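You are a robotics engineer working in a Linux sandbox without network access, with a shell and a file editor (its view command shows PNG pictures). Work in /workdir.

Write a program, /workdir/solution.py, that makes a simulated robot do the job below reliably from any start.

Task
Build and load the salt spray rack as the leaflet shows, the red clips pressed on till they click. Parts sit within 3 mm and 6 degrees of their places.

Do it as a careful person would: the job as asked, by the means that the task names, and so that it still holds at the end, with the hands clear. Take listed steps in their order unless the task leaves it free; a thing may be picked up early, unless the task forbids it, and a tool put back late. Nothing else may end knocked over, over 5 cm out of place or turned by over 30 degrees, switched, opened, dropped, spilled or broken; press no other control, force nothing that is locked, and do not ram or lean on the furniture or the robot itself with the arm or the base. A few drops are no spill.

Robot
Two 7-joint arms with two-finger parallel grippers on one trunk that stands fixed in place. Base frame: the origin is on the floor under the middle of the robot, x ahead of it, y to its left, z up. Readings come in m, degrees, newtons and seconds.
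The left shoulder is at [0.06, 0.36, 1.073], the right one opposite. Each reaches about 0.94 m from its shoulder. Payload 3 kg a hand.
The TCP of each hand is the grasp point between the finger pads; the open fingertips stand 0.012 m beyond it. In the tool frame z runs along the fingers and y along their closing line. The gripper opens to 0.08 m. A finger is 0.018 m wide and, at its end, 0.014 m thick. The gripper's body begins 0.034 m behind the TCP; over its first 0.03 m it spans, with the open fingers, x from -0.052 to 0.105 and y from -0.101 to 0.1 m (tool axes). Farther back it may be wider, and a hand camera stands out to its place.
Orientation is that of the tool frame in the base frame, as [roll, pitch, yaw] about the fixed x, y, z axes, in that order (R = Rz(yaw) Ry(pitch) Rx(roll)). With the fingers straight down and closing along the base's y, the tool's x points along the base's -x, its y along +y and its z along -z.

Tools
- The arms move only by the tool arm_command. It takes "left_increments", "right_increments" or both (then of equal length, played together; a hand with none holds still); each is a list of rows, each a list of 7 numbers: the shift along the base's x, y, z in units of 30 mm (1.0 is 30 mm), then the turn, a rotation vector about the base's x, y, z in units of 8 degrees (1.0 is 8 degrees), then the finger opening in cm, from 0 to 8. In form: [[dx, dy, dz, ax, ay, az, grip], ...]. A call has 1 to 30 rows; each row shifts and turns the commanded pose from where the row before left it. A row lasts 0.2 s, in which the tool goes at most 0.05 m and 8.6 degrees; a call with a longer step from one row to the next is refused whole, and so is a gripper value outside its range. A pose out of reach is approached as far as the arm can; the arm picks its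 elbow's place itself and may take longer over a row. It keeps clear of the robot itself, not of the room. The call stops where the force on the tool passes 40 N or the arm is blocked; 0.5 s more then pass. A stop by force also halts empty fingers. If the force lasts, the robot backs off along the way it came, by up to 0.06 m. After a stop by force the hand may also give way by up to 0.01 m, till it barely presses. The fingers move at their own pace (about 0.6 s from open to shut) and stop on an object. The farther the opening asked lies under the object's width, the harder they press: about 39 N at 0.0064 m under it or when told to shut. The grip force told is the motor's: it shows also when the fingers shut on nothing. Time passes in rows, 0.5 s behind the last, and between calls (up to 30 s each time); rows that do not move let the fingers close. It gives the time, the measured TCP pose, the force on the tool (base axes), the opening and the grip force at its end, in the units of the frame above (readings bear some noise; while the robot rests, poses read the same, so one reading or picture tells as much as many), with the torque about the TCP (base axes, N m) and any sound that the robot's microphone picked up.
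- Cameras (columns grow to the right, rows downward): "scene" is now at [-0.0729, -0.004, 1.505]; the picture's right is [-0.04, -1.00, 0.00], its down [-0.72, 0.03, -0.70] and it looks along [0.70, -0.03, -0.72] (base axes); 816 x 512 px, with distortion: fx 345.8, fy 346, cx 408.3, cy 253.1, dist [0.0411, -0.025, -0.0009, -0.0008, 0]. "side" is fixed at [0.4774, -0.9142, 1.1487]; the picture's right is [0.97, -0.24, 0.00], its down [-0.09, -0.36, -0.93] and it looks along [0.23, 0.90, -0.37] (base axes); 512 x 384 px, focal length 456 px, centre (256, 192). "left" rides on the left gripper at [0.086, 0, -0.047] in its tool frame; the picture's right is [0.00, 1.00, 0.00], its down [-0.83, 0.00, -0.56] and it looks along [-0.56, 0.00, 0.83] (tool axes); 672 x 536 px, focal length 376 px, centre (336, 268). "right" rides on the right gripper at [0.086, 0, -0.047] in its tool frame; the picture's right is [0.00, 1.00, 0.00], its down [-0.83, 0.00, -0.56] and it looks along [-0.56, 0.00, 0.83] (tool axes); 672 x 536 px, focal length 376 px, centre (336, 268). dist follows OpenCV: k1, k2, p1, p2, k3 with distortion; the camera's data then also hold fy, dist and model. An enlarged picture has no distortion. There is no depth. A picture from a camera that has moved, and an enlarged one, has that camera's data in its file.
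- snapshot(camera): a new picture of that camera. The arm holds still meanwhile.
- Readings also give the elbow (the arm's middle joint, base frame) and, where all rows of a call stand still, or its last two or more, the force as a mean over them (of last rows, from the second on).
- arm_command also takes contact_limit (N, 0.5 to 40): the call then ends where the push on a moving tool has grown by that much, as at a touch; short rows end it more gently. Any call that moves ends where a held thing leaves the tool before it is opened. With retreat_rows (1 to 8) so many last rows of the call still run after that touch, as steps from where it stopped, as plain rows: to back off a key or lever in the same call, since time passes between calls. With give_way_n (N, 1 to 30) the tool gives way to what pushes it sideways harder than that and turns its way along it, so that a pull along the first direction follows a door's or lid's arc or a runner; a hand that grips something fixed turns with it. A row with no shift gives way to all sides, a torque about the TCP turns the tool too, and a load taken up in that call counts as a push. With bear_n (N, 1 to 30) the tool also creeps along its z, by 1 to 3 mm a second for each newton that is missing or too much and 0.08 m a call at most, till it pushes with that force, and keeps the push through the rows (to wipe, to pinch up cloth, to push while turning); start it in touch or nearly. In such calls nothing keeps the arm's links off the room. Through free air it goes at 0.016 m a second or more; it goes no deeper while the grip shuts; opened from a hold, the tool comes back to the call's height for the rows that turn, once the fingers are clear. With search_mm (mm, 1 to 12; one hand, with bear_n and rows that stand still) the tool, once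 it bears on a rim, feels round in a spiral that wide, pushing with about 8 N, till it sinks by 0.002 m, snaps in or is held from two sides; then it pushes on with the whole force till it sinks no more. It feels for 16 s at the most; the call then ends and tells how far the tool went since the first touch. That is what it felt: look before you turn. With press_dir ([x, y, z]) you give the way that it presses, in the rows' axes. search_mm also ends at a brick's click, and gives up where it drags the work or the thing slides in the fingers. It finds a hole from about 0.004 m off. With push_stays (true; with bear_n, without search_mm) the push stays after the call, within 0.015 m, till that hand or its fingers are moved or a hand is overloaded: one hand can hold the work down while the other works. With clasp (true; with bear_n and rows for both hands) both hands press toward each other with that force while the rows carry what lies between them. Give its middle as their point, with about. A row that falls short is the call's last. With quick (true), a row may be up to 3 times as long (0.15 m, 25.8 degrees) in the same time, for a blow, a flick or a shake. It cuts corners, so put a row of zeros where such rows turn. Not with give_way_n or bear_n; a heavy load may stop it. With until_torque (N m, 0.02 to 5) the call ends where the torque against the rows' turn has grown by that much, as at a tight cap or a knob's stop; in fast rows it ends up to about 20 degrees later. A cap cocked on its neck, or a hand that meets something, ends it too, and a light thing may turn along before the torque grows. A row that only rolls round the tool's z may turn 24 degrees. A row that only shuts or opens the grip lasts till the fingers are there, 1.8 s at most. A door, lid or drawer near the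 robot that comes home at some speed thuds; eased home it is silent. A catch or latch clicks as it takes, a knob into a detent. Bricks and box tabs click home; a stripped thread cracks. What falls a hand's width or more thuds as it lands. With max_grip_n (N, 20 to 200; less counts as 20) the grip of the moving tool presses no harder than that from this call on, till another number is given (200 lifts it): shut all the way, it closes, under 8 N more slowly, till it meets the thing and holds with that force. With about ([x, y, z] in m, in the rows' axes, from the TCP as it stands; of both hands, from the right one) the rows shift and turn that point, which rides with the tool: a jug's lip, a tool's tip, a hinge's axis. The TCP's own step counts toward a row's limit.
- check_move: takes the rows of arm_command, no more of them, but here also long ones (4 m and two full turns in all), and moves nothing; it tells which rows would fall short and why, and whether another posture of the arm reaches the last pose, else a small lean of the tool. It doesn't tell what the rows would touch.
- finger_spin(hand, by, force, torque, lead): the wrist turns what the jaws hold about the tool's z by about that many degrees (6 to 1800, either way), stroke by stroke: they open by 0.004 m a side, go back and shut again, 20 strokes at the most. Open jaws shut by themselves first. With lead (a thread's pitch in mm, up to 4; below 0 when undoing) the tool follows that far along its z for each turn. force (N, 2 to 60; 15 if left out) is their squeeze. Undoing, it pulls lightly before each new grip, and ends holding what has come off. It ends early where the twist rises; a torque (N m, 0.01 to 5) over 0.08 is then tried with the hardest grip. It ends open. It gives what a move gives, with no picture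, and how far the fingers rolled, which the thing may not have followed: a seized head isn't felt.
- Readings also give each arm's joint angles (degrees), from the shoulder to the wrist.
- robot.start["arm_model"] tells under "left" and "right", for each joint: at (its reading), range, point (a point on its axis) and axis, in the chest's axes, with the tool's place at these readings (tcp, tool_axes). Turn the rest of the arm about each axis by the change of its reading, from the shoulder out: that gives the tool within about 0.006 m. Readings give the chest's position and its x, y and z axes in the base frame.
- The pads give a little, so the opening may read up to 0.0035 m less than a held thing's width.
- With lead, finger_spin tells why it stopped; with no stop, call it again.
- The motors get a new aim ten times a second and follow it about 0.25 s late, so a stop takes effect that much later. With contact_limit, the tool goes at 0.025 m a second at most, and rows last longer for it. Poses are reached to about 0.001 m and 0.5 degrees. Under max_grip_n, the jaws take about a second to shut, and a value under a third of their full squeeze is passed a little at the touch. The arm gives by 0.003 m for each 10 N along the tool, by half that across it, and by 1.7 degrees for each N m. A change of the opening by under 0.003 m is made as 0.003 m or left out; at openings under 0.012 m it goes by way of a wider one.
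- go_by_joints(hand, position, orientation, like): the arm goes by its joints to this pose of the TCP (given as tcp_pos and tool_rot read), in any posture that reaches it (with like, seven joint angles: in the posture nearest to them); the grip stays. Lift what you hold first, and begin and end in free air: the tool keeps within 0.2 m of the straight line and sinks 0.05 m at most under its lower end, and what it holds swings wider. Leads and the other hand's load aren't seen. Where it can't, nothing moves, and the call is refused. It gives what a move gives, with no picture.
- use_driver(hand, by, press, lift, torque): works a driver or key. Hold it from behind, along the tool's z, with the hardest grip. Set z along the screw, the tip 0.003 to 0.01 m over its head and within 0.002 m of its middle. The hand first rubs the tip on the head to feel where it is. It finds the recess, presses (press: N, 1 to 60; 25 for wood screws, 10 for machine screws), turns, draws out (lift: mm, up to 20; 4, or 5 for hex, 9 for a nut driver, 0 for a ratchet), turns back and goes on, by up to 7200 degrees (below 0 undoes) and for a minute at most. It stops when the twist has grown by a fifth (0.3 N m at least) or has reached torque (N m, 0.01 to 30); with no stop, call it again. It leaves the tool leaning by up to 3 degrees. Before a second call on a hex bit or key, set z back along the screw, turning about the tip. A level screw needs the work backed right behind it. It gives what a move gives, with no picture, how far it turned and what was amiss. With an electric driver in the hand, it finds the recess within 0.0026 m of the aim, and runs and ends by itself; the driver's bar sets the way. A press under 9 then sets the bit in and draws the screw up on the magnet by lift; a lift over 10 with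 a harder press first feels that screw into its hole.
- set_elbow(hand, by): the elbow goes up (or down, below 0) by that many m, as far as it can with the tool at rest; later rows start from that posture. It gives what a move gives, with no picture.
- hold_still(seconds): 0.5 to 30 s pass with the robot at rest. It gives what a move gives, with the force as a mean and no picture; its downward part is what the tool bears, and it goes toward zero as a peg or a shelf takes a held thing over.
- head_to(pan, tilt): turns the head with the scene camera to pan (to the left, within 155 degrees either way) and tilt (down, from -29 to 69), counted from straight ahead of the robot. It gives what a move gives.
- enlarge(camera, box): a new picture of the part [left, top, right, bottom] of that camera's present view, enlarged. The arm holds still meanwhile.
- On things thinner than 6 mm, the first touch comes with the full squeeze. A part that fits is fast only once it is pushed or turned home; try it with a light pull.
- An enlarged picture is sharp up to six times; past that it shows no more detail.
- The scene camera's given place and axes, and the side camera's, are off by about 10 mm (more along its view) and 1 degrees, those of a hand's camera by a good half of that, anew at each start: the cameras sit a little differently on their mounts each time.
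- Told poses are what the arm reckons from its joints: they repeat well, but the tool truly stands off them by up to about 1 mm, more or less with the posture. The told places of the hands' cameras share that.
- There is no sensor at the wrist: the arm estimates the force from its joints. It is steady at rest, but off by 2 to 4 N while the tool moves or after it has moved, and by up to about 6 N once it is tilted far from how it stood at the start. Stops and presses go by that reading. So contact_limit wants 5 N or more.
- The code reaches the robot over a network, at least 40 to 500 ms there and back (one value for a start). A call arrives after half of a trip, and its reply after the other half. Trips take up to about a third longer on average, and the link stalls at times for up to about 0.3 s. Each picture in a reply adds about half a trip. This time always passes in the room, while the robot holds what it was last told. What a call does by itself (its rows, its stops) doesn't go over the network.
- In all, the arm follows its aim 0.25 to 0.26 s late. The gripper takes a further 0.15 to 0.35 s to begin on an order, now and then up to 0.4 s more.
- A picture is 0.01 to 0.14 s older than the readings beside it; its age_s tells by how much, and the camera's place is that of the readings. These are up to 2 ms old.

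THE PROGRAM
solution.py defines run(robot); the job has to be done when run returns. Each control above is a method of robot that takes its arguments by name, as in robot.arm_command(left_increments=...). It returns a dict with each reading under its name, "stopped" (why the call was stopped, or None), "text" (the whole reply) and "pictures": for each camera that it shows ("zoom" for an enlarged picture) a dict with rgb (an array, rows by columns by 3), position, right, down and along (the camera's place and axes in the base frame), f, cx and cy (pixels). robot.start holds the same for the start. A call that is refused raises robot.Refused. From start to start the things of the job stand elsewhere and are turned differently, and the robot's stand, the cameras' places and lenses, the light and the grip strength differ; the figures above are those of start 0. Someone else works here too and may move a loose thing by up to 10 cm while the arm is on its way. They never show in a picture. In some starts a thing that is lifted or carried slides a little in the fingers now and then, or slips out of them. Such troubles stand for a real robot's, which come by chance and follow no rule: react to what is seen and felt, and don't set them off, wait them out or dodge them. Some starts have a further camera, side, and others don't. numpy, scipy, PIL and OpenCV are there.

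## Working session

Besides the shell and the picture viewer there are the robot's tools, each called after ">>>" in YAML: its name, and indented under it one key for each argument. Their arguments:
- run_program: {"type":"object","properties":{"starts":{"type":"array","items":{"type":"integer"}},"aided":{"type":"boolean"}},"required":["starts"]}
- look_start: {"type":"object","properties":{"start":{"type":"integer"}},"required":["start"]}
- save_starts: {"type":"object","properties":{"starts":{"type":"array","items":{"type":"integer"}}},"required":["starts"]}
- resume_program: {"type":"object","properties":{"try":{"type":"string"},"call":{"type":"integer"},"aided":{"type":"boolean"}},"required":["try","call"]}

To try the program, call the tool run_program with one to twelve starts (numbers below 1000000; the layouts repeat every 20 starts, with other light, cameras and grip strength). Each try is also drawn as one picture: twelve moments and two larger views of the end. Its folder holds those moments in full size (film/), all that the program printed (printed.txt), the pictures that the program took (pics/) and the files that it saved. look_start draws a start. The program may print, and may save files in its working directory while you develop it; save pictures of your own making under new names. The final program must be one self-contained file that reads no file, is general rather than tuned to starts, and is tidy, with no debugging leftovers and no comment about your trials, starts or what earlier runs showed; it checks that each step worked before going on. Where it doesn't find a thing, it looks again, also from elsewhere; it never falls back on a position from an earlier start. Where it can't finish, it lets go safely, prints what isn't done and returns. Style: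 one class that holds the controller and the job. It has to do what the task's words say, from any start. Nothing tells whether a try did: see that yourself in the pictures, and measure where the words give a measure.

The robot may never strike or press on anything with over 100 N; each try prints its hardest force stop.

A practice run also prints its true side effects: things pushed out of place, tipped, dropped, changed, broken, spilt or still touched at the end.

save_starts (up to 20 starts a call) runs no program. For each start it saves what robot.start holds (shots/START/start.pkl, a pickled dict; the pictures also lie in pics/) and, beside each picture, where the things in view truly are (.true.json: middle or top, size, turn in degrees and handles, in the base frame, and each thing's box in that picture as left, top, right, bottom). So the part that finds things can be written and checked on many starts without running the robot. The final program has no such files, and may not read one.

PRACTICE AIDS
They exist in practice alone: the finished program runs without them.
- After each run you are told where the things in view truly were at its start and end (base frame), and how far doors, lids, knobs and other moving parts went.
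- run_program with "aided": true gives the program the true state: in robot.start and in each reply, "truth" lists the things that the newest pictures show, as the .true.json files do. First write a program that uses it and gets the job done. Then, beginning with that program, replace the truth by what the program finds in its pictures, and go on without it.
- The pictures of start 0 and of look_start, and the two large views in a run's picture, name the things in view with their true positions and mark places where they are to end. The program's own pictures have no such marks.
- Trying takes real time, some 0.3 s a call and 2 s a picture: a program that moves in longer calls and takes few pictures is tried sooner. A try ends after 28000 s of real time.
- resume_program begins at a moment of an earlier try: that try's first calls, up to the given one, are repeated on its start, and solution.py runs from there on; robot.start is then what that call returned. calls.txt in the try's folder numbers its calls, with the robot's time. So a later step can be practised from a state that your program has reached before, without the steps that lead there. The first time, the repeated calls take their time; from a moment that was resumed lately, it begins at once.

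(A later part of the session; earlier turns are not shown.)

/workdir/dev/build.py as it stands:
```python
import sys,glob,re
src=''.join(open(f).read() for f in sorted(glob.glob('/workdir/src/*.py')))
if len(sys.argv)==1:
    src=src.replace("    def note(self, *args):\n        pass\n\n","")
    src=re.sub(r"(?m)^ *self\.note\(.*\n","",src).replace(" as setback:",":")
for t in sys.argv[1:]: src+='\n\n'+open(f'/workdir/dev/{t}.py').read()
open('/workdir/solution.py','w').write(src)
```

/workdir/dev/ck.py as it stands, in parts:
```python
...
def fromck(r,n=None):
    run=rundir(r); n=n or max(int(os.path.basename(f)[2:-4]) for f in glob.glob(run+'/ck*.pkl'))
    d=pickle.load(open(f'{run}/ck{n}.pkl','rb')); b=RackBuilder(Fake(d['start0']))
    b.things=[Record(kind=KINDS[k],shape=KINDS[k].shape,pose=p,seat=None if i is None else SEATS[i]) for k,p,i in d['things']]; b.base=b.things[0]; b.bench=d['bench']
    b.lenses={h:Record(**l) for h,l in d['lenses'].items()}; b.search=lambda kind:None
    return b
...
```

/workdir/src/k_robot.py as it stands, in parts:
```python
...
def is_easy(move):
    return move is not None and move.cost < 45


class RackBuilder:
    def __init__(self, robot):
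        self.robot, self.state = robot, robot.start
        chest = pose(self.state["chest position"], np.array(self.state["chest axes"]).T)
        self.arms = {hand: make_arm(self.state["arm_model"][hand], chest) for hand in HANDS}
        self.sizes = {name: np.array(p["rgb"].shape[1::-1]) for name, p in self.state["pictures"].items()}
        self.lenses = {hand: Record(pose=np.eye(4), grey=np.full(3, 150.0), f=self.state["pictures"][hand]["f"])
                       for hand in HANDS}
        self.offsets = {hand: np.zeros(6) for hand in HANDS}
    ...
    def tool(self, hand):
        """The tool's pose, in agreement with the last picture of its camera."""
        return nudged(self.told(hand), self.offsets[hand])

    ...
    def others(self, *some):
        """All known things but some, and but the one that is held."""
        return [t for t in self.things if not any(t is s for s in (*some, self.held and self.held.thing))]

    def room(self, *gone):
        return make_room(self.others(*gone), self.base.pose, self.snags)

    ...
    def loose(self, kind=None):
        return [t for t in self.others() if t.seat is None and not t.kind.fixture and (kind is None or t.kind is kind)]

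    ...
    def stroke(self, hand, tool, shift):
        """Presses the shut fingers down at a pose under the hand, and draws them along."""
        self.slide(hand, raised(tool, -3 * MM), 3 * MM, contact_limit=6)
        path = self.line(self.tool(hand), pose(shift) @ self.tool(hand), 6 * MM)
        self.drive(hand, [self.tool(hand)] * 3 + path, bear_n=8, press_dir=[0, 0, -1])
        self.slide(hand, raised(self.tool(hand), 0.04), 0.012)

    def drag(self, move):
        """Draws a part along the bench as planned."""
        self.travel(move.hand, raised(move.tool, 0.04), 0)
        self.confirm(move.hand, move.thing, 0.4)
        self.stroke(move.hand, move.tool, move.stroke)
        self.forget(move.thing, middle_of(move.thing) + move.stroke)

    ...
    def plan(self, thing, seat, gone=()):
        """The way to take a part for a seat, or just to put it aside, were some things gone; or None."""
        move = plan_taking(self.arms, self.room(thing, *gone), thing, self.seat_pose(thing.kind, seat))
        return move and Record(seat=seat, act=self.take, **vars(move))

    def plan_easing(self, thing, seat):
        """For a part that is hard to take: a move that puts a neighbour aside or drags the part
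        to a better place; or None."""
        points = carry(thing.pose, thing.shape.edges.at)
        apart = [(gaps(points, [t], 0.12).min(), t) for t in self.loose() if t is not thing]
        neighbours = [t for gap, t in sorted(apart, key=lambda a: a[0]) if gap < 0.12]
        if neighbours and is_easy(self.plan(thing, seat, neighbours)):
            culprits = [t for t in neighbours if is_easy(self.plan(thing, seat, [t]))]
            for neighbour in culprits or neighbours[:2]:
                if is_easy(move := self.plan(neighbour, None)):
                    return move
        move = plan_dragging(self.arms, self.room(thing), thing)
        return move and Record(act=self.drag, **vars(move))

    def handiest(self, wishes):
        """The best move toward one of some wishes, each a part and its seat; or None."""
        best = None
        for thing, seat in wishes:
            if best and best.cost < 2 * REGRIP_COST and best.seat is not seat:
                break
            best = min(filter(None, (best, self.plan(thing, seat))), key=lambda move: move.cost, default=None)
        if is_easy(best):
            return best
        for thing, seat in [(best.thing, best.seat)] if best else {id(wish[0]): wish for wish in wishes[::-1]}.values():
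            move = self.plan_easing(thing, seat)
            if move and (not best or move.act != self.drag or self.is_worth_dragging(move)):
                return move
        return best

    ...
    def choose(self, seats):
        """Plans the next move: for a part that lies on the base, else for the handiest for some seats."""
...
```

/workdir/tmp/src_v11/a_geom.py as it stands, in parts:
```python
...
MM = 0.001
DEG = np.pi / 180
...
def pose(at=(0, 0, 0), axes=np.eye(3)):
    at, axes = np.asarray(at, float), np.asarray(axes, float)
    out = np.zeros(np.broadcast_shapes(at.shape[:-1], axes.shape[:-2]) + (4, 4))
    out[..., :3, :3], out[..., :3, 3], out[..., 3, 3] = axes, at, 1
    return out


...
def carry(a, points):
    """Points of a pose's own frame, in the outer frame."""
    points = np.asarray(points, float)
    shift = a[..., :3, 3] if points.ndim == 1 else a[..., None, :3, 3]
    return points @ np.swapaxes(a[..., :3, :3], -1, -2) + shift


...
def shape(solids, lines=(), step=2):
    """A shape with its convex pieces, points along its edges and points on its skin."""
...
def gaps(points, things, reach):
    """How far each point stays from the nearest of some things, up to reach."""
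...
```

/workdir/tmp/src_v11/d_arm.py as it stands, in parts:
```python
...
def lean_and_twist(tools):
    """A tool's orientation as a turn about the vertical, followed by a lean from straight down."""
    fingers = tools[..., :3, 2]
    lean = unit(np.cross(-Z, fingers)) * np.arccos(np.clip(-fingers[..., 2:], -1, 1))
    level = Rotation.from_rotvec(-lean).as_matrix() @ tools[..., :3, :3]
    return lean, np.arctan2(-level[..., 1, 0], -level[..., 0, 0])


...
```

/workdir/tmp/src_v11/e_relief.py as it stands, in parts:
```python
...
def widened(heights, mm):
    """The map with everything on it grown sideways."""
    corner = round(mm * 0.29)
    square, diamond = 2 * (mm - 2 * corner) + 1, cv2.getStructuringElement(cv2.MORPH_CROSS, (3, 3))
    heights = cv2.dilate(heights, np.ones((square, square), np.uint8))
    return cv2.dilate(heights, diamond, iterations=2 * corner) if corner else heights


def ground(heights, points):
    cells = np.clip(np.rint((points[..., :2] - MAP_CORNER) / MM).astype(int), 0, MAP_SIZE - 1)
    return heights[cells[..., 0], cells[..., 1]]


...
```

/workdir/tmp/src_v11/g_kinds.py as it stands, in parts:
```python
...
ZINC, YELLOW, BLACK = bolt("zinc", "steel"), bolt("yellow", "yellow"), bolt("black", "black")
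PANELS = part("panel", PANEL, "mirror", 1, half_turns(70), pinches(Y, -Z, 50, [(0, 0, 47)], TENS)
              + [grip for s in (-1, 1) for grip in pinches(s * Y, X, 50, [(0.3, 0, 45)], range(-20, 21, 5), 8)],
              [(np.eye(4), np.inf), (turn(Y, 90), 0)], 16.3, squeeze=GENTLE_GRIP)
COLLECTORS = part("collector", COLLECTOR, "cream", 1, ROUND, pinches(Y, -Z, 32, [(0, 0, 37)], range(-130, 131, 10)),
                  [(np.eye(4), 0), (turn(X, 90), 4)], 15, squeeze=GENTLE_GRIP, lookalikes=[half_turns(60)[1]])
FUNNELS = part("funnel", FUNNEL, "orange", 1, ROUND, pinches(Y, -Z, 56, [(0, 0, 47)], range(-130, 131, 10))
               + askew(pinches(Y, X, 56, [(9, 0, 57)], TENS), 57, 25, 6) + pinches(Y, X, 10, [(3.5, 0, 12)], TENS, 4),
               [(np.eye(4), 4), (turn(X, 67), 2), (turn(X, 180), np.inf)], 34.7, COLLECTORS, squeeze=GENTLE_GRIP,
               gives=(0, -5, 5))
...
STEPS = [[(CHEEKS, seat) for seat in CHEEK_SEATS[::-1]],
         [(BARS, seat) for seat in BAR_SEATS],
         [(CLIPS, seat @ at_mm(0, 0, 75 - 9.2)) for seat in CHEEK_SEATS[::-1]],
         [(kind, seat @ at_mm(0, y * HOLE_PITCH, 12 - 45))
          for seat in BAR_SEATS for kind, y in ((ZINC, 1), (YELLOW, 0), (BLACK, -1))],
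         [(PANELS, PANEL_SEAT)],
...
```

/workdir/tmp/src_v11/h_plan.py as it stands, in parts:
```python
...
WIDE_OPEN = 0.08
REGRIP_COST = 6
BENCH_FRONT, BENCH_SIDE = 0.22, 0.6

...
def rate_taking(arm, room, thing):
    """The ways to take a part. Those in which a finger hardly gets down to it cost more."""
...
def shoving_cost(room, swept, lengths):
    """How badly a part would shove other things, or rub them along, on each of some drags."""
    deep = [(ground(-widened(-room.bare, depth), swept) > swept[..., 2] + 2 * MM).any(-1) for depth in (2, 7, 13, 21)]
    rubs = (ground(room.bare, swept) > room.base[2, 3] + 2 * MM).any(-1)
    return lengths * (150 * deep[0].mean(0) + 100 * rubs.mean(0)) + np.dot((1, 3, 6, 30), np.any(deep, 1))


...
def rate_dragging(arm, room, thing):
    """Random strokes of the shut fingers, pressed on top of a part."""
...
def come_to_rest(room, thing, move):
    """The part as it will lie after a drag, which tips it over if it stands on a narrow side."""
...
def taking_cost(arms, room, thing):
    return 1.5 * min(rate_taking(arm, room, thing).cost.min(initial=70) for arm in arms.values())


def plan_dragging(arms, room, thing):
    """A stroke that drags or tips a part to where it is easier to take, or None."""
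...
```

```bash
cd /workdir/dev; export OMP_NUM_THREADS=1; cat > t55.py <<'EOF'
from ck import *
import time
b=fromck('037_start148',306)
t=b.loose(BLACK)[0]; seat=STEPS[3][5][1]
N={k.name:b.loose(k)[0] for k in (COLLECTORS,FUNNELS,PANELS)}
g=[N['collector'],N['funnel']]; room=b.room(t,*g)
for d in [(-.16,0),(-.14,0),(-.12,0),(-.1,0),(-.08,0),(.07,0),(.1,0),(.13,0),(0,-0.04),(0,-0.06),(0,-0.08),(-0.05,-0.05),(-0.08,-0.06),(-0.08,-0.08)]:
    mv=Record(result=pose((*d,0))@t.pose,stroke=np.r_[d,0.])
    r=come_to_rest(room,t,mv)
    print(d,taking_cost(b.arms,room,r))
o=rate_dragging(b.arms['right'],room,t)
ok=np.isfinite(o.cost); print(ok.sum())
for i in np.argsort(o.cost)[:10]: print(np.round(o.stroke[i],3),round(o.cost[i],1),np.round(lean_and_twist(o.tool[i])[0]/DEG))
print()
sel=np.flatnonzero(ok&(o.stroke[:,0]<-0.08))
for i in sel[np.argsort(o.cost[sel])][:10]: print(np.round(o.stroke[i],3),round(o.cost[i],1),np.round(lean_and_twist(o.tool[i])[0]/DEG), taking_cost(b.arms,room,come_to_rest(room,t,Record(result=o.result[i],stroke=o.stroke[i]))))
EOF
python t55.py; cat ../src/b_shapes.py
```

```text
(-0.16, 0) 9.837119212793937
(-0.14, 0) 105.0
(-0.12, 0) 105.0
(-0.1, 0) 105.0
(-0.08, 0) 105.0
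(0.07, 0) 105.0
(0.1, 0) 10.216805346830238
(0.13, 0) 105.0
(0, -0.04) 105.0
(0, -0.06) 105.0
(0, -0.08) 105.0
(-0.05, -0.05) 105.0
(-0.08, -0.06) 105.0
(-0.08, -0.08) 105.0
497
[-0.019  0.011  0.   ] 87.8 [37. -7.  0.]
[0.021 0.01  0.   ] 88.0 [ 34. -16.   0.]
[0.022 0.003 0.   ] 88.0 [34.  4. -0.]
[0.009 0.019 0.   ] 88.3 [53. -3.  0.]
[0.018 0.015 0.   ] 88.7 [40. 12. -0.]
[-0.017  0.016  0.   ] 88.9 [52.  2. -0.]
[0.026 0.009 0.   ] 89.2 [ 34. -16.   0.]
[-0.026  0.008  0.   ] 89.2 [ 34. -16.   0.]
[0.018 0.015 0.   ] 89.7 [31.  8. -0.]
[0.028 0.009 0.   ] 89.7 [32.  0. -0.]

[-0.081 -0.021  0.   ] 124.2 [31.  5. -0.] 105.0
[-0.085 -0.02   0.   ] 126.5 [30.  2. -0.] 105.0
[-0.087 -0.023  0.   ] 128.0 [32.  0. -0.] 105.0
[-0.089 -0.015  0.   ] 128.1 [31.  8. -0.] 105.0
[-0.083 -0.046  0.   ] 130.6 [35. 11. -0.] 105.0
[-0.083 -0.049  0.   ] 131.0 [35. 11. -0.] 105.0
[-0.086 -0.044  0.   ] 131.3 [30.  2. -0.] 105.0
[-0.153  0.012  0.   ] 132.1 [30. -1.  0.] 6.940046321889856
[-0.113 -0.023  0.   ] 140.9 [31.  8. -0.] 105.0
[-0.124 -0.022  0.   ] 146.7 [31.  8. -0.] 105.0


# ---------------------------------------------------------------------------------------------
# The things of the job. Each part's origin is its lowest point on its axis when it is in place.
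# ---------------------------------------------------------------------------------------------

def socket(length, width, depth, wall, lead, where):
    """The four walls of a slot that runs along x; their tops slope down to both sides."""
    section = [(0, -8), (0, depth), (lead, depth + lead), (wall - lead, depth + lead), (wall, depth), (wall, -8)]
    walls = []
    for s in (-1, 1):
        walls.append([(e * (length / 2 + wall), s * (width / 2 + d), z) for d, z in section for e in (-1, 1)])
        walls.append([(s * (length / 2 + d), e * (width / 2 + lead), z) for d, z in section for e in (-1, 1)])
    return [carry(where, np.array(w) * MM) / MM for w in walls]


def flat_rectangle(x, y, z):
    return [(x[0], y[0], z), (x[1], y[0], z), (x[1], y[1], z), (x[0], y[1], z)]


def at_mm(x, y, z):
    return pose(np.array([x, y, z]) * MM)


PLATE = 14
CHEEK_SEATS = [at_mm(28, y, PLATE) for y in (85, -85)]
PANEL_SLOT = at_mm(-70, -55, PLATE) @ turn(Y, 20) @ at_mm(0, 0, 4)
PANEL_SEAT = PANEL_SLOT @ at_mm(-0.15, 0, 0) @ turn(Y, 1.5)
COLLECTOR_SEAT = at_mm(-60, 70, PLATE)
NOTCH, HOLE_PITCH = 26, 50

BASE = shape([box(180, 230, (0, PLATE)), lathe([(20.5, PLATE), (20.5, PLATE + 15)], at=(-60, 70))]
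             + [w for seat in CHEEK_SEATS for w in socket(90.8, 8.8, 15, 7.2, 2, seat)]
             + socket(50.8, 2.6, 15, 4.6, 1.3, PANEL_SLOT @ turn(Z, 90)),
             outline(lathe([(16.5, PLATE + 15)], at=(-60, 70)), Z)
             + [line for y in (-50, 0, 50)
                for line in outline(flat_rectangle((-32, -20), (y - 20, y + 20), PLATE + 1), Z)], step=4)

FRAME_BOARD = shape([box(260, 220, (0, 8))]
                    + [box((-117, -13), (y - 11, y + 11), (8, 21)) for y in (20, 85)]
                    + [box((x - 5, x + 5), (-100, -30), (8, 22)) for x in (-100, -40)]
                    + [box((22, 126), (y - 5, y + 5), (8, 18)) for y in (-55, 55)], step=4)

HOLDERS = [(x, y) for x in (-95, -35) for y in (-70, 0, 70)] + [(90, 0)]
SPECIMEN_BOARD = shape([box(260, 220, (0, 8)), box((28, 42), (-100, -36), (8, 24))]
                       + [lathe([(14, 8), (14, 32)], 20, at) for at in HOLDERS],
                       [line for at in HOLDERS for line in outline(lathe([(6.2, 32)], 12, at), Z)], step=4)


def upright_slab(section, thickness):
    return np.array([(x, y, z) for x, z in section for y in (-thickness / 2, thickness / 2)])


CHEEK = shape([box(90, 8, (0, 63)),
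               upright_slab([(-17.5, 0), (17.5, 0), (17.5, 73), (15.5, 75), (-15.5, 75), (-17.5, 73)], 8)]
              + [upright_slab([(34.5 * s, 0), (45 * s, 0), (45 * s, 75), (36.5 * s, 75), (34.5 * s, 73)], 8)
                 for s in (-1, 1)])

BAR = shape([box(26, 160, (0, 12)), box(16, 200, (0, 12)), box(26, (90, 100), (0, 12)), box(26, (-100, -90), (0, 12))],
            [line for y in (-HOLE_PITCH, 0, HOLE_PITCH) for z, facing in ((12, Z), (0, -Z))
             for line in outline(lathe([(6.7, z)], 18, (0, y)), facing)])

CLIP = shape([box(85.6, 15.6, (9.2, 19.8)), box(22, (4.3, 7.8), (0, 10)), box(22, (-7.8, -4.3), (0, 10))], step=1.5)

BOLT = shape([lathe([(4.8, 0), (5.7, 1.3), (5.7, 46)], 24), lathe([(10.39, 45), (10.39, 51.6), (9.4, 52.5)], 6)],
             step=1.5)

PANEL = shape([box(2, 50, (0, 70))])

COLLECTOR = shape([lathe([(16, 0), (16, 60)])], outline(lathe([(12.4, 60)]), Z))

FUNNEL = shape([lathe([(5, 0), (5, 26)], 24), lathe([(5, 25), (28, 53), (28, 63)])], outline(lathe([(26.5, 63)]), Z))

LEAFLET = shape([carry(turn(Y, 30), box((0, 4), 420, (3, 302))), box((0, 195), 420, (0, 3))], step=10)
TUB = shape([box(300, y, (0, 76)) for y in ((104, 108), (-108, -104))]
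            + [box(x, 216, (0, 76)) for x in ((146, 150), (-150, -146))]
            + [lathe([(90, 70), (40, 140)], 16)], step=10)
RAG = shape([lathe([(85, 0), (75, 35), (40, 65)], 16)], step=10)

# The gripper in its tool frame. A finger is given for a shut gripper, on the side of +y.
FINGER = shape([box(18, (0, 14.5), (-6, 12)),
                np.r_[box(18, (8, 16), (-6, -6)), box(21, (11, 27), (-36, -21))]], step=4)
PALM = shape([box(43, 205, (-105, -34)), box((-52, -20), 36, (-84, -42)), box((72, 112), 32, (-86, -45)),
              np.r_[box((20, 20), 12, (-98, -84)), box((80, 80), 12, (-78, -64))],
              lathe([(46, -295), (46, -100)], 12), box(110, 175, (-148, -105))], step=10)
CAMERA = at_mm(85.8, 0, -47.5) @ turn(Y, -34.2) @ turn(Z, 90)
DOWN = turn(Y, 180)

# Edges of the wide open fingers' pads, which a hand's camera sees in every picture.
PAD_LINES = [((8.7, 0, -5), (8.7, 0, -0.5)), ((8.7, 1, -6), (8.7, 8.4, -6)), ((8.7, 9.4, -5), (8.7, 9.4, 7)),
             ((7.7, 1.5, 10), (7.7, 12, 10)), ((-8.7, 1, -6), (-8.7, 7.5, -6)), ((8.7, 14.5, -5), (8.7, 14.5, 7)),
             ((-8.7, 0, -5), (-8.7, 0, -0.5)), ((7.7, 8.5, -6), (-7.7, 8.5, -6))]
OPEN_PADS = Record(pieces=[], edges=edge_points(
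    [(*(np.add(ends, 40 * Y) * (1, side, 1) * MM), X, X) for ends in PAD_LINES for side in (-1, 1)], [], 1))


def finger_poses(opening):
    return [turn(Z, a) @ pose(Y * opening / 2) for a in (0, 180)]
```

```bash
cd /workdir; cp -r src tmp/src_v12; python - <<'EOF'
import re
p='src/h_plan.py'; s=open(p).read()
old='''    deep = [(ground(-widened(-room.bare, depth), swept) > swept[..., 2] + 2 * MM).any(-1) for depth in (2, 7, 13, 21)]
'''
new='''    levels = np.maximum(swept[..., 2], room.base[2, 3]) + 2 * MM
    deep = [(ground(-widened(-room.bare, depth), swept) > levels).any(-1) for depth in (2, 7, 13, 21)]
'''
assert old in s; s=s.replace(old,new); open(p,'w').write(s)
p='src/k_robot.py'; s=open(p).read()
old=s[s.index('    def plan_easing('):s.index('    def handiest(')]
new='''    def plan_aside(self, things):
        """An easy move that puts one of some parts aside, or None."""
        return next(filter(is_easy, (self.plan(thing, None) for thing in things)), None)

    def plan_easing(self, thing, seat):
        """For a part that is hard to take: a move that drags it to a better place, or that puts aside
        a neighbour which is in the way of taking or dragging it; or None."""
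        points = carry(thing.pose, thing.shape.edges.at)
        apart = [(gaps(points, [t], 0.12).min(), t) for t in self.loose() if t is not thing]
        neighbours = [t for gap, t in sorted(apart, key=lambda a: a[0]) if gap < 0.12]
        if neighbours and is_easy(self.plan(thing, seat, neighbours)):
            culprits = [t for t in neighbours if is_easy(self.plan(thing, seat, [t]))]
            if move := self.plan_aside(culprits or neighbours[:2]):
                return move
        move = plan_dragging(self.arms, self.room(thing), thing)
        if neighbours and not frees(move) and frees(plan_dragging(self.arms, self.room(thing, *neighbours), thing)):
            if aside := self.plan_aside(neighbours[:2]):
                return aside
        return move and Record(act=self.drag, **vars(move))

'''
s=s.replace(old,new)
old='''class RackBuilder:'''
new='''def frees(drag):
    """Whether a part can be taken after a drag."""
    return drag is not None and drag.cost < OUT_OF_GRASP


class RackBuilder:'''
s=s.replace(old,new); open(p,'w').write(s)
p='src/h_plan.py'; s=open(p).read()
s=s.replace('REGRIP_COST = 6\n','REGRIP_COST, OUT_OF_GRASP = 6, 105\n')
old='''    return 1.5 * min(rate_taking(arm, room, thing).cost.min(initial=70) for arm in arms.values())'''
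new='''    return min((1.5 * rate_taking(arm, room, thing).cost).min(initial=OUT_OF_GRASP) for arm in arms.values())'''
assert old in s; s=s.replace(old,new); open(p,'w').write(s)
EOF
python dev/build.py tail_dev; cd dev; export OMP_NUM_THREADS=1; cat > t55.py <<'EOF'
from ck import *
import time
b=fromck('037_start148',306)
t=b.loose(BLACK)[0]; seat=STEPS[3][5][1]
for i in range(4):
    t0=time.time(); m=b.choose([STEPS[3][5]])
    print(m.act.__name__,m.thing.kind.name,m.cost,getattr(m,'stroke',None),time.time()-t0)
    if m.thing is not t: b.things=b.others(m.thing)
    else: break
EOF
python t55.py; cat p1.py | head -20
```

```text
take collector 6.764785555992864 None 7.532741069793701
take funnel 10.756361489967077 None 9.846765518188477
drag black bolt 20.911664869237093 [0.08796428 0.00860049 0.        ] 3.563105821609497
from off import *
def light(st):
    d=pickle.load(open(f'/workdir/shots/{st}/start.pkl','rb'))
    b=RackBuilder(Fake(d)); restore(b,st); b.bench=b.base.pose[2,3]
    H=height_map([t for t in b.things if t.kind.fixture],b.bench)
    for t in b.things:
        if not t.kind.fixture: t.pose=settled(t.kind,t.pose,H)
    return b
def desc(p):
    return 'c%.0f l%.0f%s%s'%(p.cost,norm(lean_and_twist(p.tool)[0])/DEG,' give%s'%p.give if p.give else '',' lift%.0f'%(p.lift*1000) if p.lift>0.001 else '')
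def fmt(d): return '%s %s'%(np.round(d[:2]*1000),np.round(d[5]/DEG))
def rel(b,p): return '(%d,%d)'%tuple(np.round(carry(inverse(b.base.pose),p)[:2]*1000))
def simulate(b,limit=12,steps=STEPS):
    """plays the job's planning without a robot"""
    b.search=lambda kind:None
    for step in steps:
        for n in range(4*len(step)+4):
            seats=b.open_seats(step)
            if not seats: break
            t0=time.process_time()
```

```bash
cd /workdir; cat src/c_vision.py; cat dev/t53.py dev/t54.py; echo '{"resume":"/workdir/runs/037_start148/ck306.pkl"}' > tmp/cfg.json
```

```text
# ---------------------------------------------------------------------------------------------
# Pictures: fitting the edges of a shape
# ---------------------------------------------------------------------------------------------

def make_view(picture, lens):
    """A picture with its camera's pose and the strength of its edges in every direction."""
    axes = np.array([picture["right"], picture["down"], picture["along"]]).T
    told = pose(picture["position"], Rotation.from_matrix(axes).as_matrix())
    rgb = cv2.GaussianBlur(picture["rgb"].astype(np.float32), (0, 0), 1.0)
    light = np.log(rgb + 40)
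    gx, gy = (cv2.Sobel(light, cv2.CV_32F, *d, scale=1 / 8) for d in ((1, 0), (0, 1)))
    slant = np.dstack([(gx * gx - gy * gy).sum(2), 2 * (gx * gy).sum(2)])
    noise = np.sqrt(np.percentile(norm(slant[::3, ::3]), 40))
    return Record(rgb=rgb.round().astype(np.uint8), slant=slant, faint=max(0.008, 3 * noise), fingers=[],
                  told=told, lens=lens, sway=Record(pose=np.eye(4)), camera=told @ lens.pose, f=picture["f"],
                  centre=np.array([picture["cx"], picture["cy"]]) - 0.5, size=np.array(rgb.shape[1::-1]))


def project(view, points):
    """Pixels and depths of points."""
    local = (points - view.camera[:3, 3]) @ view.camera[:3, :3]
    depth = np.maximum(local[..., 2], 0.01)
    return local[..., :2] / depth[..., None] * view.f + view.centre, depth


def in_frame(view, pixels, border=3):
    return ((pixels > border) & (pixels < view.size - 1 - border)).all(-1)


def sample(image, pixels):
    """Values of an image at a two-dimensional array of pixels; zero outside."""
    return cv2.remap(image, pixels.astype(np.float32), None, cv2.INTER_LINEAR)


def pick(image, pixels):
    """Values of an image at any array of pixels; zero outside."""
    flat = pixels.reshape(-1, 2)
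    values = sample(image, np.resize(flat, (len(flat) // 2000 + 1, 2000, 2)))
    return values.reshape(-1, *image.shape[2:])[:len(flat)].reshape(pixels.shape[:-1] + image.shape[2:])


def seen_edges(view, form, where, others=()):
    """The points on the edges of a shape that a view shows, with their normals in the picture."""
    edges, eye = form.edges, view.camera[:3, 3]
    sight = unit(carry(inverse(where), eye) - edges.at)
    c1, c2 = (sight * edges.n1).sum(1), (sight * edges.n2).sum(1)
    rim = c1 * c2 < 0
    keep = np.flatnonzero((rim | edges.sharp & (np.maximum(c1, c2) > 0.15))
                          & (np.abs((sight * edges.along).sum(1)) < 0.95))
    points = carry(where, edges.at[keep])
    show = in_frame(view, project(view, points)[0])
    show &= ~hidden(points, eye, [Record(shape=form, pose=where)], -0.03 * MM)
    show &= ~hidden(points, eye, others, 0.3 * MM) & ~hidden(points, eye, view.fingers, 1.2 * MM)
    keep, points = keep[show], points[show]
    pixels, depth = project(view, points)
    along = unit(project(view, points + 0.1 * MM * edges.along[keep] @ where[:3, :3].T)[0] - pixels)
    return Record(at=edges.at[keep], pixels=pixels, normal=along[:, ::-1] * (1, -1),
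                  scale=view.f / depth, rim=rim[keep])


def find_edges(view, seen, reach):
    """For each point, the strongest edges across it within reach: offsets in pixels, and trust."""
    span = int(np.clip(reach * seen.scale.mean(), 4, 90))
    steps = np.arange(-span, span + 1)
    nx, ny = seen.normal.T[:, :, None]
    line = seen.pixels[:, None] + steps[:, None] * seen.normal[:, None]
    side = (seen.normal[:, ::-1] * (1, -1))[:, None]
    slant = np.mean([sample(view.slant, line + k * side) for k in (-2, 0, 2)], 0)
    power = np.sqrt(np.maximum(slant[..., 0] * (nx * nx - ny * ny) + slant[..., 1] * 2 * nx * ny, 0))
    before, here, after = power[:, :-2], power[:, 1:-1], power[:, 2:]
    peaks = np.where((here >= before) & (here > after) & (here > view.faint), here, 0)
    best = np.argsort(-peaks, 1)[:, :5]
    before, here, after, peaks = (np.take_along_axis(a, best, 1) for a in (before, here, after, peaks))
    offsets = steps[1:-1][best] + (after - before) / np.maximum(4 * here - 2 * before - 2 * after, 1e-9)
    return np.where(peaks > 0, offsets, 1e3), peaks / (peaks + 4 * view.faint)


def edge_terms(view, seen, found, where, blur):
    """Residuals of a shape's edge points, their weights, and how they follow a shift of the points."""
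    offsets, trust = found
    points = carry(where, seen.at)
    pixels, depth = project(view, points)
    misses = offsets - ((pixels - seen.pixels) * seen.normal).sum(1)[:, None]
    sigma = np.maximum(blur * seen.scale, 0.8)
    votes = trust * np.exp(-0.5 * (misses / sigma[:, None]) ** 2)
    best = votes.argmax(1)[:, None]
    miss, vote = (np.take_along_axis(a, best, 1)[:, 0] for a in (misses, votes))
    pull = np.c_[seen.normal * view.f, -((pixels - view.centre) * seen.normal).sum(1)] / depth[:, None]
    return points, miss, vote / (votes.sum(1) + 0.15) / sigma ** 2, pull @ view.camera[:3, :3].T


def fit(views, form, start, reach, others=(), slack=None, about=None):
    """The pose near start at which a shape's edges best meet those of the views.

    slack holds the expected errors of start, as a shift and a turn in the frame about, or in its
    own. Returns the pose and the share of the visible edges that the pictures confirm."""
    slack = np.repeat([2 * reach, 0.3], 3) if slack is None else np.asarray(slack)
    about, lever = start if about is None else about, np.eye(6)
    lever[:3, 3:] = np.cross(np.eye(3), start[:3, 3] - about[:3, 3])
    hold = np.kron(np.eye(2), about[:3, :3].T) @ lever / slack[:, None]
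    where = start
    while True:
        looks = [(v, seen_edges(v, form, where, others)) for v in views]
        looks = [(v, s, find_edges(v, s, reach)) for v, s in looks if len(s.at) > 5]
        if not looks:
            return start, 0.0
        for blur in reach * np.array([0.6, 0.5, 0.4, 0.3, 0.25]):
            matrix, vector = hold.T @ hold, hold.T @ hold @ between(where, start)
            for view, seen, found in looks:
                points, miss, weight, pull = edge_terms(view, seen, found, where, blur)
                slope = np.c_[pull, np.cross(points - where[:3, 3], pull)]
                weight = weight * min(1, 40 / len(weight))
                matrix += slope.T @ (slope * weight[:, None])
                vector += slope.T @ (miss * weight)
            where = nudged(where, np.linalg.solve(matrix, vector))
        if reach < 1.5 * MM:
            return where, support(views, form, where, others)
        reach *= 0.55


def support(views, form, where, others=()):
    """The share of a shape's visible edges that have an edge of the picture right beside them."""
    hits, count = 0, 0
    for view in views:
        seen = seen_edges(view, form, where, others)
        if len(seen.at) > 5:
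            offsets, _ = find_edges(view, seen, 1.5 * MM)
            weight = np.where(seen.rim, 1, 0.4)
            hits += weight @ (np.abs(offsets).min(1) < np.maximum(0.7 * MM * seen.scale, 1.2))
            count += weight.sum()
    return hits / (count + 10)


def adjust(views, things, reaches, pad_views=()):
    """Moves some level things, the cameras on their mounts and each single view a little,
    till the things' edges meet those of the views and the pads' edges those of the pad views."""
    pads = Record(shape=OPEN_PADS, pose=np.eye(4))
    pairs = [(v, t, [o for o in things if o is not t]) for v, t in product(views, things)
             if norm(v.told[:3, 3] - t.pose[:3, 3]) < 0.6] + [(v, pads, []) for v in pad_views]
    unknowns = {id(t): (t, t.pose, (0.05, 0.05, 0.7 * MM, 1e-4, 1e-4, 0.3)) for t in things}
    for view in views:
        unknowns[id(view.lens)] = view.lens, np.eye(4), np.repeat([10 * MM, 0.7 * DEG], 3)
        unknowns[id(view.sway)] = view.sway, np.eye(4), np.repeat([0.6 * MM, 0.1 * DEG], 3)
    slots = {key: 6 * i + np.arange(6) for i, key in enumerate(unknowns)}
    hold = np.concatenate([slack for _, _, slack in unknowns.values()]) ** -2
    for reach in np.array(reaches) * MM:
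        looks = [(v, t, seen_edges(v, t.shape, t.pose, others)) for v, t, others in pairs]
        looks = [(v, t, s, find_edges(v, s, reach)) for v, t, s in looks if len(s.at) > 5]
        for blur in reach * np.array([0.6, 0.45, 0.35, 0.25]):
            matrix = np.diag(hold)
            vector = hold * np.concatenate([between(u.pose, start) for u, start, _ in unknowns.values()])
            for view, thing, seen, found in looks:
                leeway, axes = min(blur / 4, 0.5 * MM) if thing is pads else blur, view.told[:3, :3]
                points, miss, weight, pull = edge_terms(view, seen, found, thing.pose, leeway)
                by_thing = np.c_[pull, np.cross(points - thing.pose[:3, 3], pull)]
                by_camera = -np.c_[pull @ axes, np.cross(points - view.camera[:3, 3], pull) @ axes]
                movers = (thing, by_thing), (view.lens, by_camera), (view.sway, by_camera)
                moved = [(u, s) for u, s in movers if id(u) in slots]
                columns, slope = np.concatenate([slots[id(u)] for u, _ in moved]), np.hstack([s for _, s in moved])
                weight = weight * min(1, 40 / len(weight))
                matrix[np.ix_(columns, columns)] += slope.T @ (slope * weight[:, None])
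                vector[columns] += slope.T @ (miss * weight)
            for (unknown, _, _), step in zip(unknowns.values(), np.linalg.solve(matrix, vector).reshape(-1, 6)):
                unknown.pose = nudged(unknown.pose, step)
            for view in [*views, *pad_views]:
                view.camera = view.told @ view.lens.pose @ view.sway.pose


def pad_view(views):
    """What one camera's views with the fingers wide open have in common, in the tool's frame.
    Shifts the camera on its mount to where the pads fit it best."""
    lens = views[0].lens
    view = Record(**{**vars(views[0]), "slant": np.median([v.slant for v in views], 0), "fingers": [],
                     "told": CAMERA, "camera": CAMERA, "sway": Record(pose=np.eye(4))})
    seen = seen_edges(view, OPEN_PADS, np.eye(4))
    shifts, scores = np.mgrid[-16:16:0.4, -16:16:0.4, -32:32:0.8].reshape(3, -1).T * MM, []
    nx, ny = seen.normal[::2].T
    for some in np.array_split(shifts @ CAMERA[:3, :3].T, 80):
        slant = pick(view.slant, project(view, seen.at[::2] - some[:, None])[0])
        power = np.sqrt(np.maximum(slant[..., 0] * (nx * nx - ny * ny) + slant[..., 1] * 2 * nx * ny, 0))
        scores.append((power / (power + 0.05)).mean(1))
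    lens.pose = pose(shifts[np.concatenate(scores).argmax()])
    for each in [view, *views]:
        each.camera = each.told @ lens.pose @ each.sway.pose
    return view
"""t53.py RUNS: calibration regression"""
from t52 import *
import time
rows=[]
for name in sys.argv[1:]:
  for run in sorted(glob.glob(f'/workdir/runs/{name}*')):
    if not glob.glob(run+'/v?.pkl'): continue
    n,gs=groups(run); b=fromck(run.split('/')[-1],n)
    true=np.round(b.base.pose[:3,3]/0.01)*0.01; true[2]=0.74
    for hand,g in zip(HANDS,gs):
        vs=[getview(run,k) for k in g]; views=[v[0] for v in vs]; lens=Record(pose=np.eye(4),grey=np.full(3,150.),f=views[0].f)
        for v in views: v.lens=lens
        aim=true+np.r_[RANDOM.normal(0,0.015,2),0]
        t0=time.time(); pads=pad_view(views); t1=time.time()-t0
        base=Record(kind=RACK_BASE,shape=BASE,pose=best_guess([clues(v,"grey",[],4) for v in views],RACK_BASE,aim,0.74),seat=None)
        adjust(views,[base],(12,8,5,3,2,1.3,1),[pads])
        e=between(pose(true),base.pose); r=(support(views,BASE,base.pose),support([pads],OPEN_PADS,np.eye(4)),*e[:3]*1000,e[5]/DEG); rows.append(r)
        if r[0]<0.72 or r[1]<0.8 or norm(e[:3])>2.2*MM or run[-3:] in('146','156','149'): print(run[-3:],hand[0],np.round(r,2),f(lens.pose),'was',f(b.lenses[hand].pose),flush=True)
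rows=np.array(rows); print(len(rows),'min',rows.min(0).round(2),'mean',rows.mean(0).round(2),'sd',rows.std(0).round(2),'%.1fs'%t1)
from t52 import *
for name,hand in zip(sys.argv[1::2],sys.argv[2::2]):
    run=rundir(name); n,gs=groups(run); b=fromck(name,n); true=np.round(b.base.pose[:3,3]/0.01)*0.01; true[2]=0.74
    for k in (0.98,0.99,1,1.01,1.02):
        views=[getview(run,i)[0] for i in gs[hand=='r']]; lens=Record(pose=np.eye(4),grey=np.full(3,150.))
        for v in views: v.lens=lens; v.f*=k
        pads=pad_view(views); base=Record(kind=RACK_BASE,shape=BASE,pose=pose(true),seat=None)
        adjust(views,[base],(8,5,3,2,1.3,1),[pads]); e=between(pose(true),base.pose)
        print(name[-3:],hand,k,round(views[0].f/k,1),'%.3f %.3f'%(support(views,BASE,base.pose),support([pads],OPEN_PADS,np.eye(4))),np.round(e[:3]*1000,1),f(lens.pose),'sway',np.round([norm(v.sway.pose[:3,3])*1000 for v in views],1),np.round([norm(between(np.eye(4),v.sway.pose)[3:])/DEG for v in views],2))
```

>>> resume_program:
  try: "037_start148"
  call: 306

```text
start 148: the program crashed; ended at 670 s after 0 calls; force stops 0; side effects: none; picture: runs/038_start148/film.png
truly, at the start (base frame, m): rack cheek middle [0.608, 0.349, 0.785], turned -83.0 degrees; hanger bar middle [0.729, 0.326, 0.764], turned -86.0 degrees; rack cheek middle [0.617, 0.285, 0.785], turned -83.0 degrees; hanger bar middle [0.879, 0.223, 0.746], turned 91.0 degrees; zinc sample bolt middle [0.551, -0.315, 0.766], turned 163.0 degrees; zinc sample bolt middle [0.636, -0.343, 0.774], turned -53.0 degrees; passivated sample bolt middle [0.55, -0.181, 0.766], turned 3.0 degrees; passivated sample bolt middle [0.656, -0.142, 0.753], turned 173.0 degrees; oxide sample bolt middle [0.681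, -0.239, 0.774], turned 5.0 degrees; oxide sample bolt middle [0.79, -0.335, 0.774], turned -116.0 degrees; fog collector middle [0.738, -0.152, 0.778], turned 124.0 degrees; fog funnel middle [0.786, -0.23, 0.779], turned 9.0 degrees; reference panel middle [0.735, -0.328, 0.783], turned -90.0 degrees; locking clip middle [0.529, 0.249, 0.75], turned -160.0 degrees; locking clip middle [0.574, -0.007, 0.748], turned -84.0 degrees; specimen board middle [0.7, -0.26, 0.756], turned -90.0 degrees
truly, at the end (base frame, m): rack cheek middle [0.768, -0.085, 0.791], turned 90.0 degrees; hanger bar middle [0.794, 0.0, 0.822], turned 90.0 degrees; rack cheek middle [0.768, 0.085, 0.791], turned 90.0 degrees; hanger bar middle [0.742, 0.0, 0.822], turned 90.0 degrees; zinc sample bolt middle [0.794, 0.05, 0.81], turned 149.0 degrees; zinc sample bolt middle [0.741, 0.05, 0.81], turned 146.0 degrees; passivated sample bolt middle [0.794, 0.0, 0.81], turned -150.0 degrees; passivated sample bolt middle [0.742, 0.0, 0.81], turned -150.0 degrees; oxide sample bolt middle [0.794, -0.051, 0.81], turned 30.0 degrees; oxide sample bolt middle [0.775, -0.139, 0.748], turned 95.0 degrees; fog collector middle [0.73, -0.153, 0.778], turned 130.0 degrees; fog funnel middle [0.786, -0.23, 0.779], turned 9.0 degrees; reference panel middle [0.735, -0.328, 0.783], turned -90.0 degrees; locking clip middle [0.768, 0.085, 0.83], turned 90.0 degrees; locking clip middle [0.768, -0.085, 0.83], turned 90.0 degrees; rack base middle [0.74, 0.0, 0.757], turned -90.0 degrees
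Traceback (most recent call last):
  File "solution.py", line 2244, in run
    b=Dev(Wrap(robot)); b.start0={k:v for k,v in robot.start.items() if k!='pictures'}
  File "solution.py", line 1255, in __init__
    self.lenses = {hand: Record(pose=np.eye(4), grey=np.full(3, 150.0), f=self.state["pictures"][hand]["f"])
                                                                          ~~~~~~~~~~~~~~~~~~~~~~^^^^^^
KeyError: 'left'
```

```bash
cd /workdir; echo '{"resume":"/workdir/runs/037_start148/ck306.pkl","force":true}' > tmp/cfg.json
```

```text
(no output)
```

>>> resume_program:
  try: "037_start148"
  call: 306

```text
start 148: the program ran to its end; ended at 1024 s after 162 calls; force stops 0; side effects: none; picture: runs/039_start148/film.png
truly, at the start (base frame, m): rack cheek middle [0.608, 0.349, 0.785], turned -83.0 degrees; hanger bar middle [0.729, 0.326, 0.764], turned -86.0 degrees; rack cheek middle [0.617, 0.285, 0.785], turned -83.0 degrees; hanger bar middle [0.879, 0.223, 0.746], turned 91.0 degrees; zinc sample bolt middle [0.551, -0.315, 0.766], turned 163.0 degrees; zinc sample bolt middle [0.636, -0.343, 0.774], turned -53.0 degrees; passivated sample bolt middle [0.55, -0.181, 0.766], turned 3.0 degrees; passivated sample bolt middle [0.656, -0.142, 0.753], turned 173.0 degrees; oxide sample bolt middle [0.681, -0.239, 0.774], turned 5.0 degrees; oxide sample bolt middle [0.79, -0.335, 0.774], turned -116.0 degrees; fog collector middle [0.738, -0.152, 0.778], turned 124.0 degrees; fog funnel middle [0.786, -0.23, 0.779], turned 9.0 degrees; reference panel middle [0.735, -0.328, 0.783], turned -90.0 degrees; locking clip middle [0.529, 0.249, 0.75], turned -160.0 degrees; locking clip middle [0.574, -0.007, 0.748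], turned -84.0 degrees; specimen board middle [0.7, -0.26, 0.756], turned -90.0 degrees
truly, at the end (base frame, m): rack cheek middle [0.768, -0.085, 0.791], turned 90.0 degrees; hanger bar middle [0.794, 0.0, 0.822], turned 90.0 degrees; rack cheek middle [0.768, 0.085, 0.791], turned 90.0 degrees; hanger bar middle [0.742, -0.001, 0.822], turned 90.0 degrees; zinc sample bolt middle [0.794, 0.05, 0.81], turned 149.0 degrees; zinc sample bolt middle [0.742, 0.049, 0.81], turned 146.0 degrees; passivated sample bolt middle [0.794, 0.0, 0.81], turned -150.0 degrees; passivated sample bolt middle [0.742, -0.001, 0.81], turned -150.0 degrees; oxide sample bolt middle [0.794, -0.051, 0.81], turned 30.0 degrees; oxide sample bolt middle [0.742, -0.051, 0.81], turned 30.0 degrees; fog collector middle [0.68, 0.07, 0.784], turned -99.0 degrees; fog funnel middle [0.68, 0.07, 0.81], turned 21.0 degrees; reference panel middle [0.685, -0.055, 0.79], turned 90.0 degrees; locking clip middle [0.768, 0.085, 0.83], turned 90.0 degrees; locking clip middle [0.768, -0.085, 0.83], turned 90.0 degrees
SETBACK #406 the collector did not go in
seated 15 of 15, calls 468, sim 1024 s, real 459 s
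```

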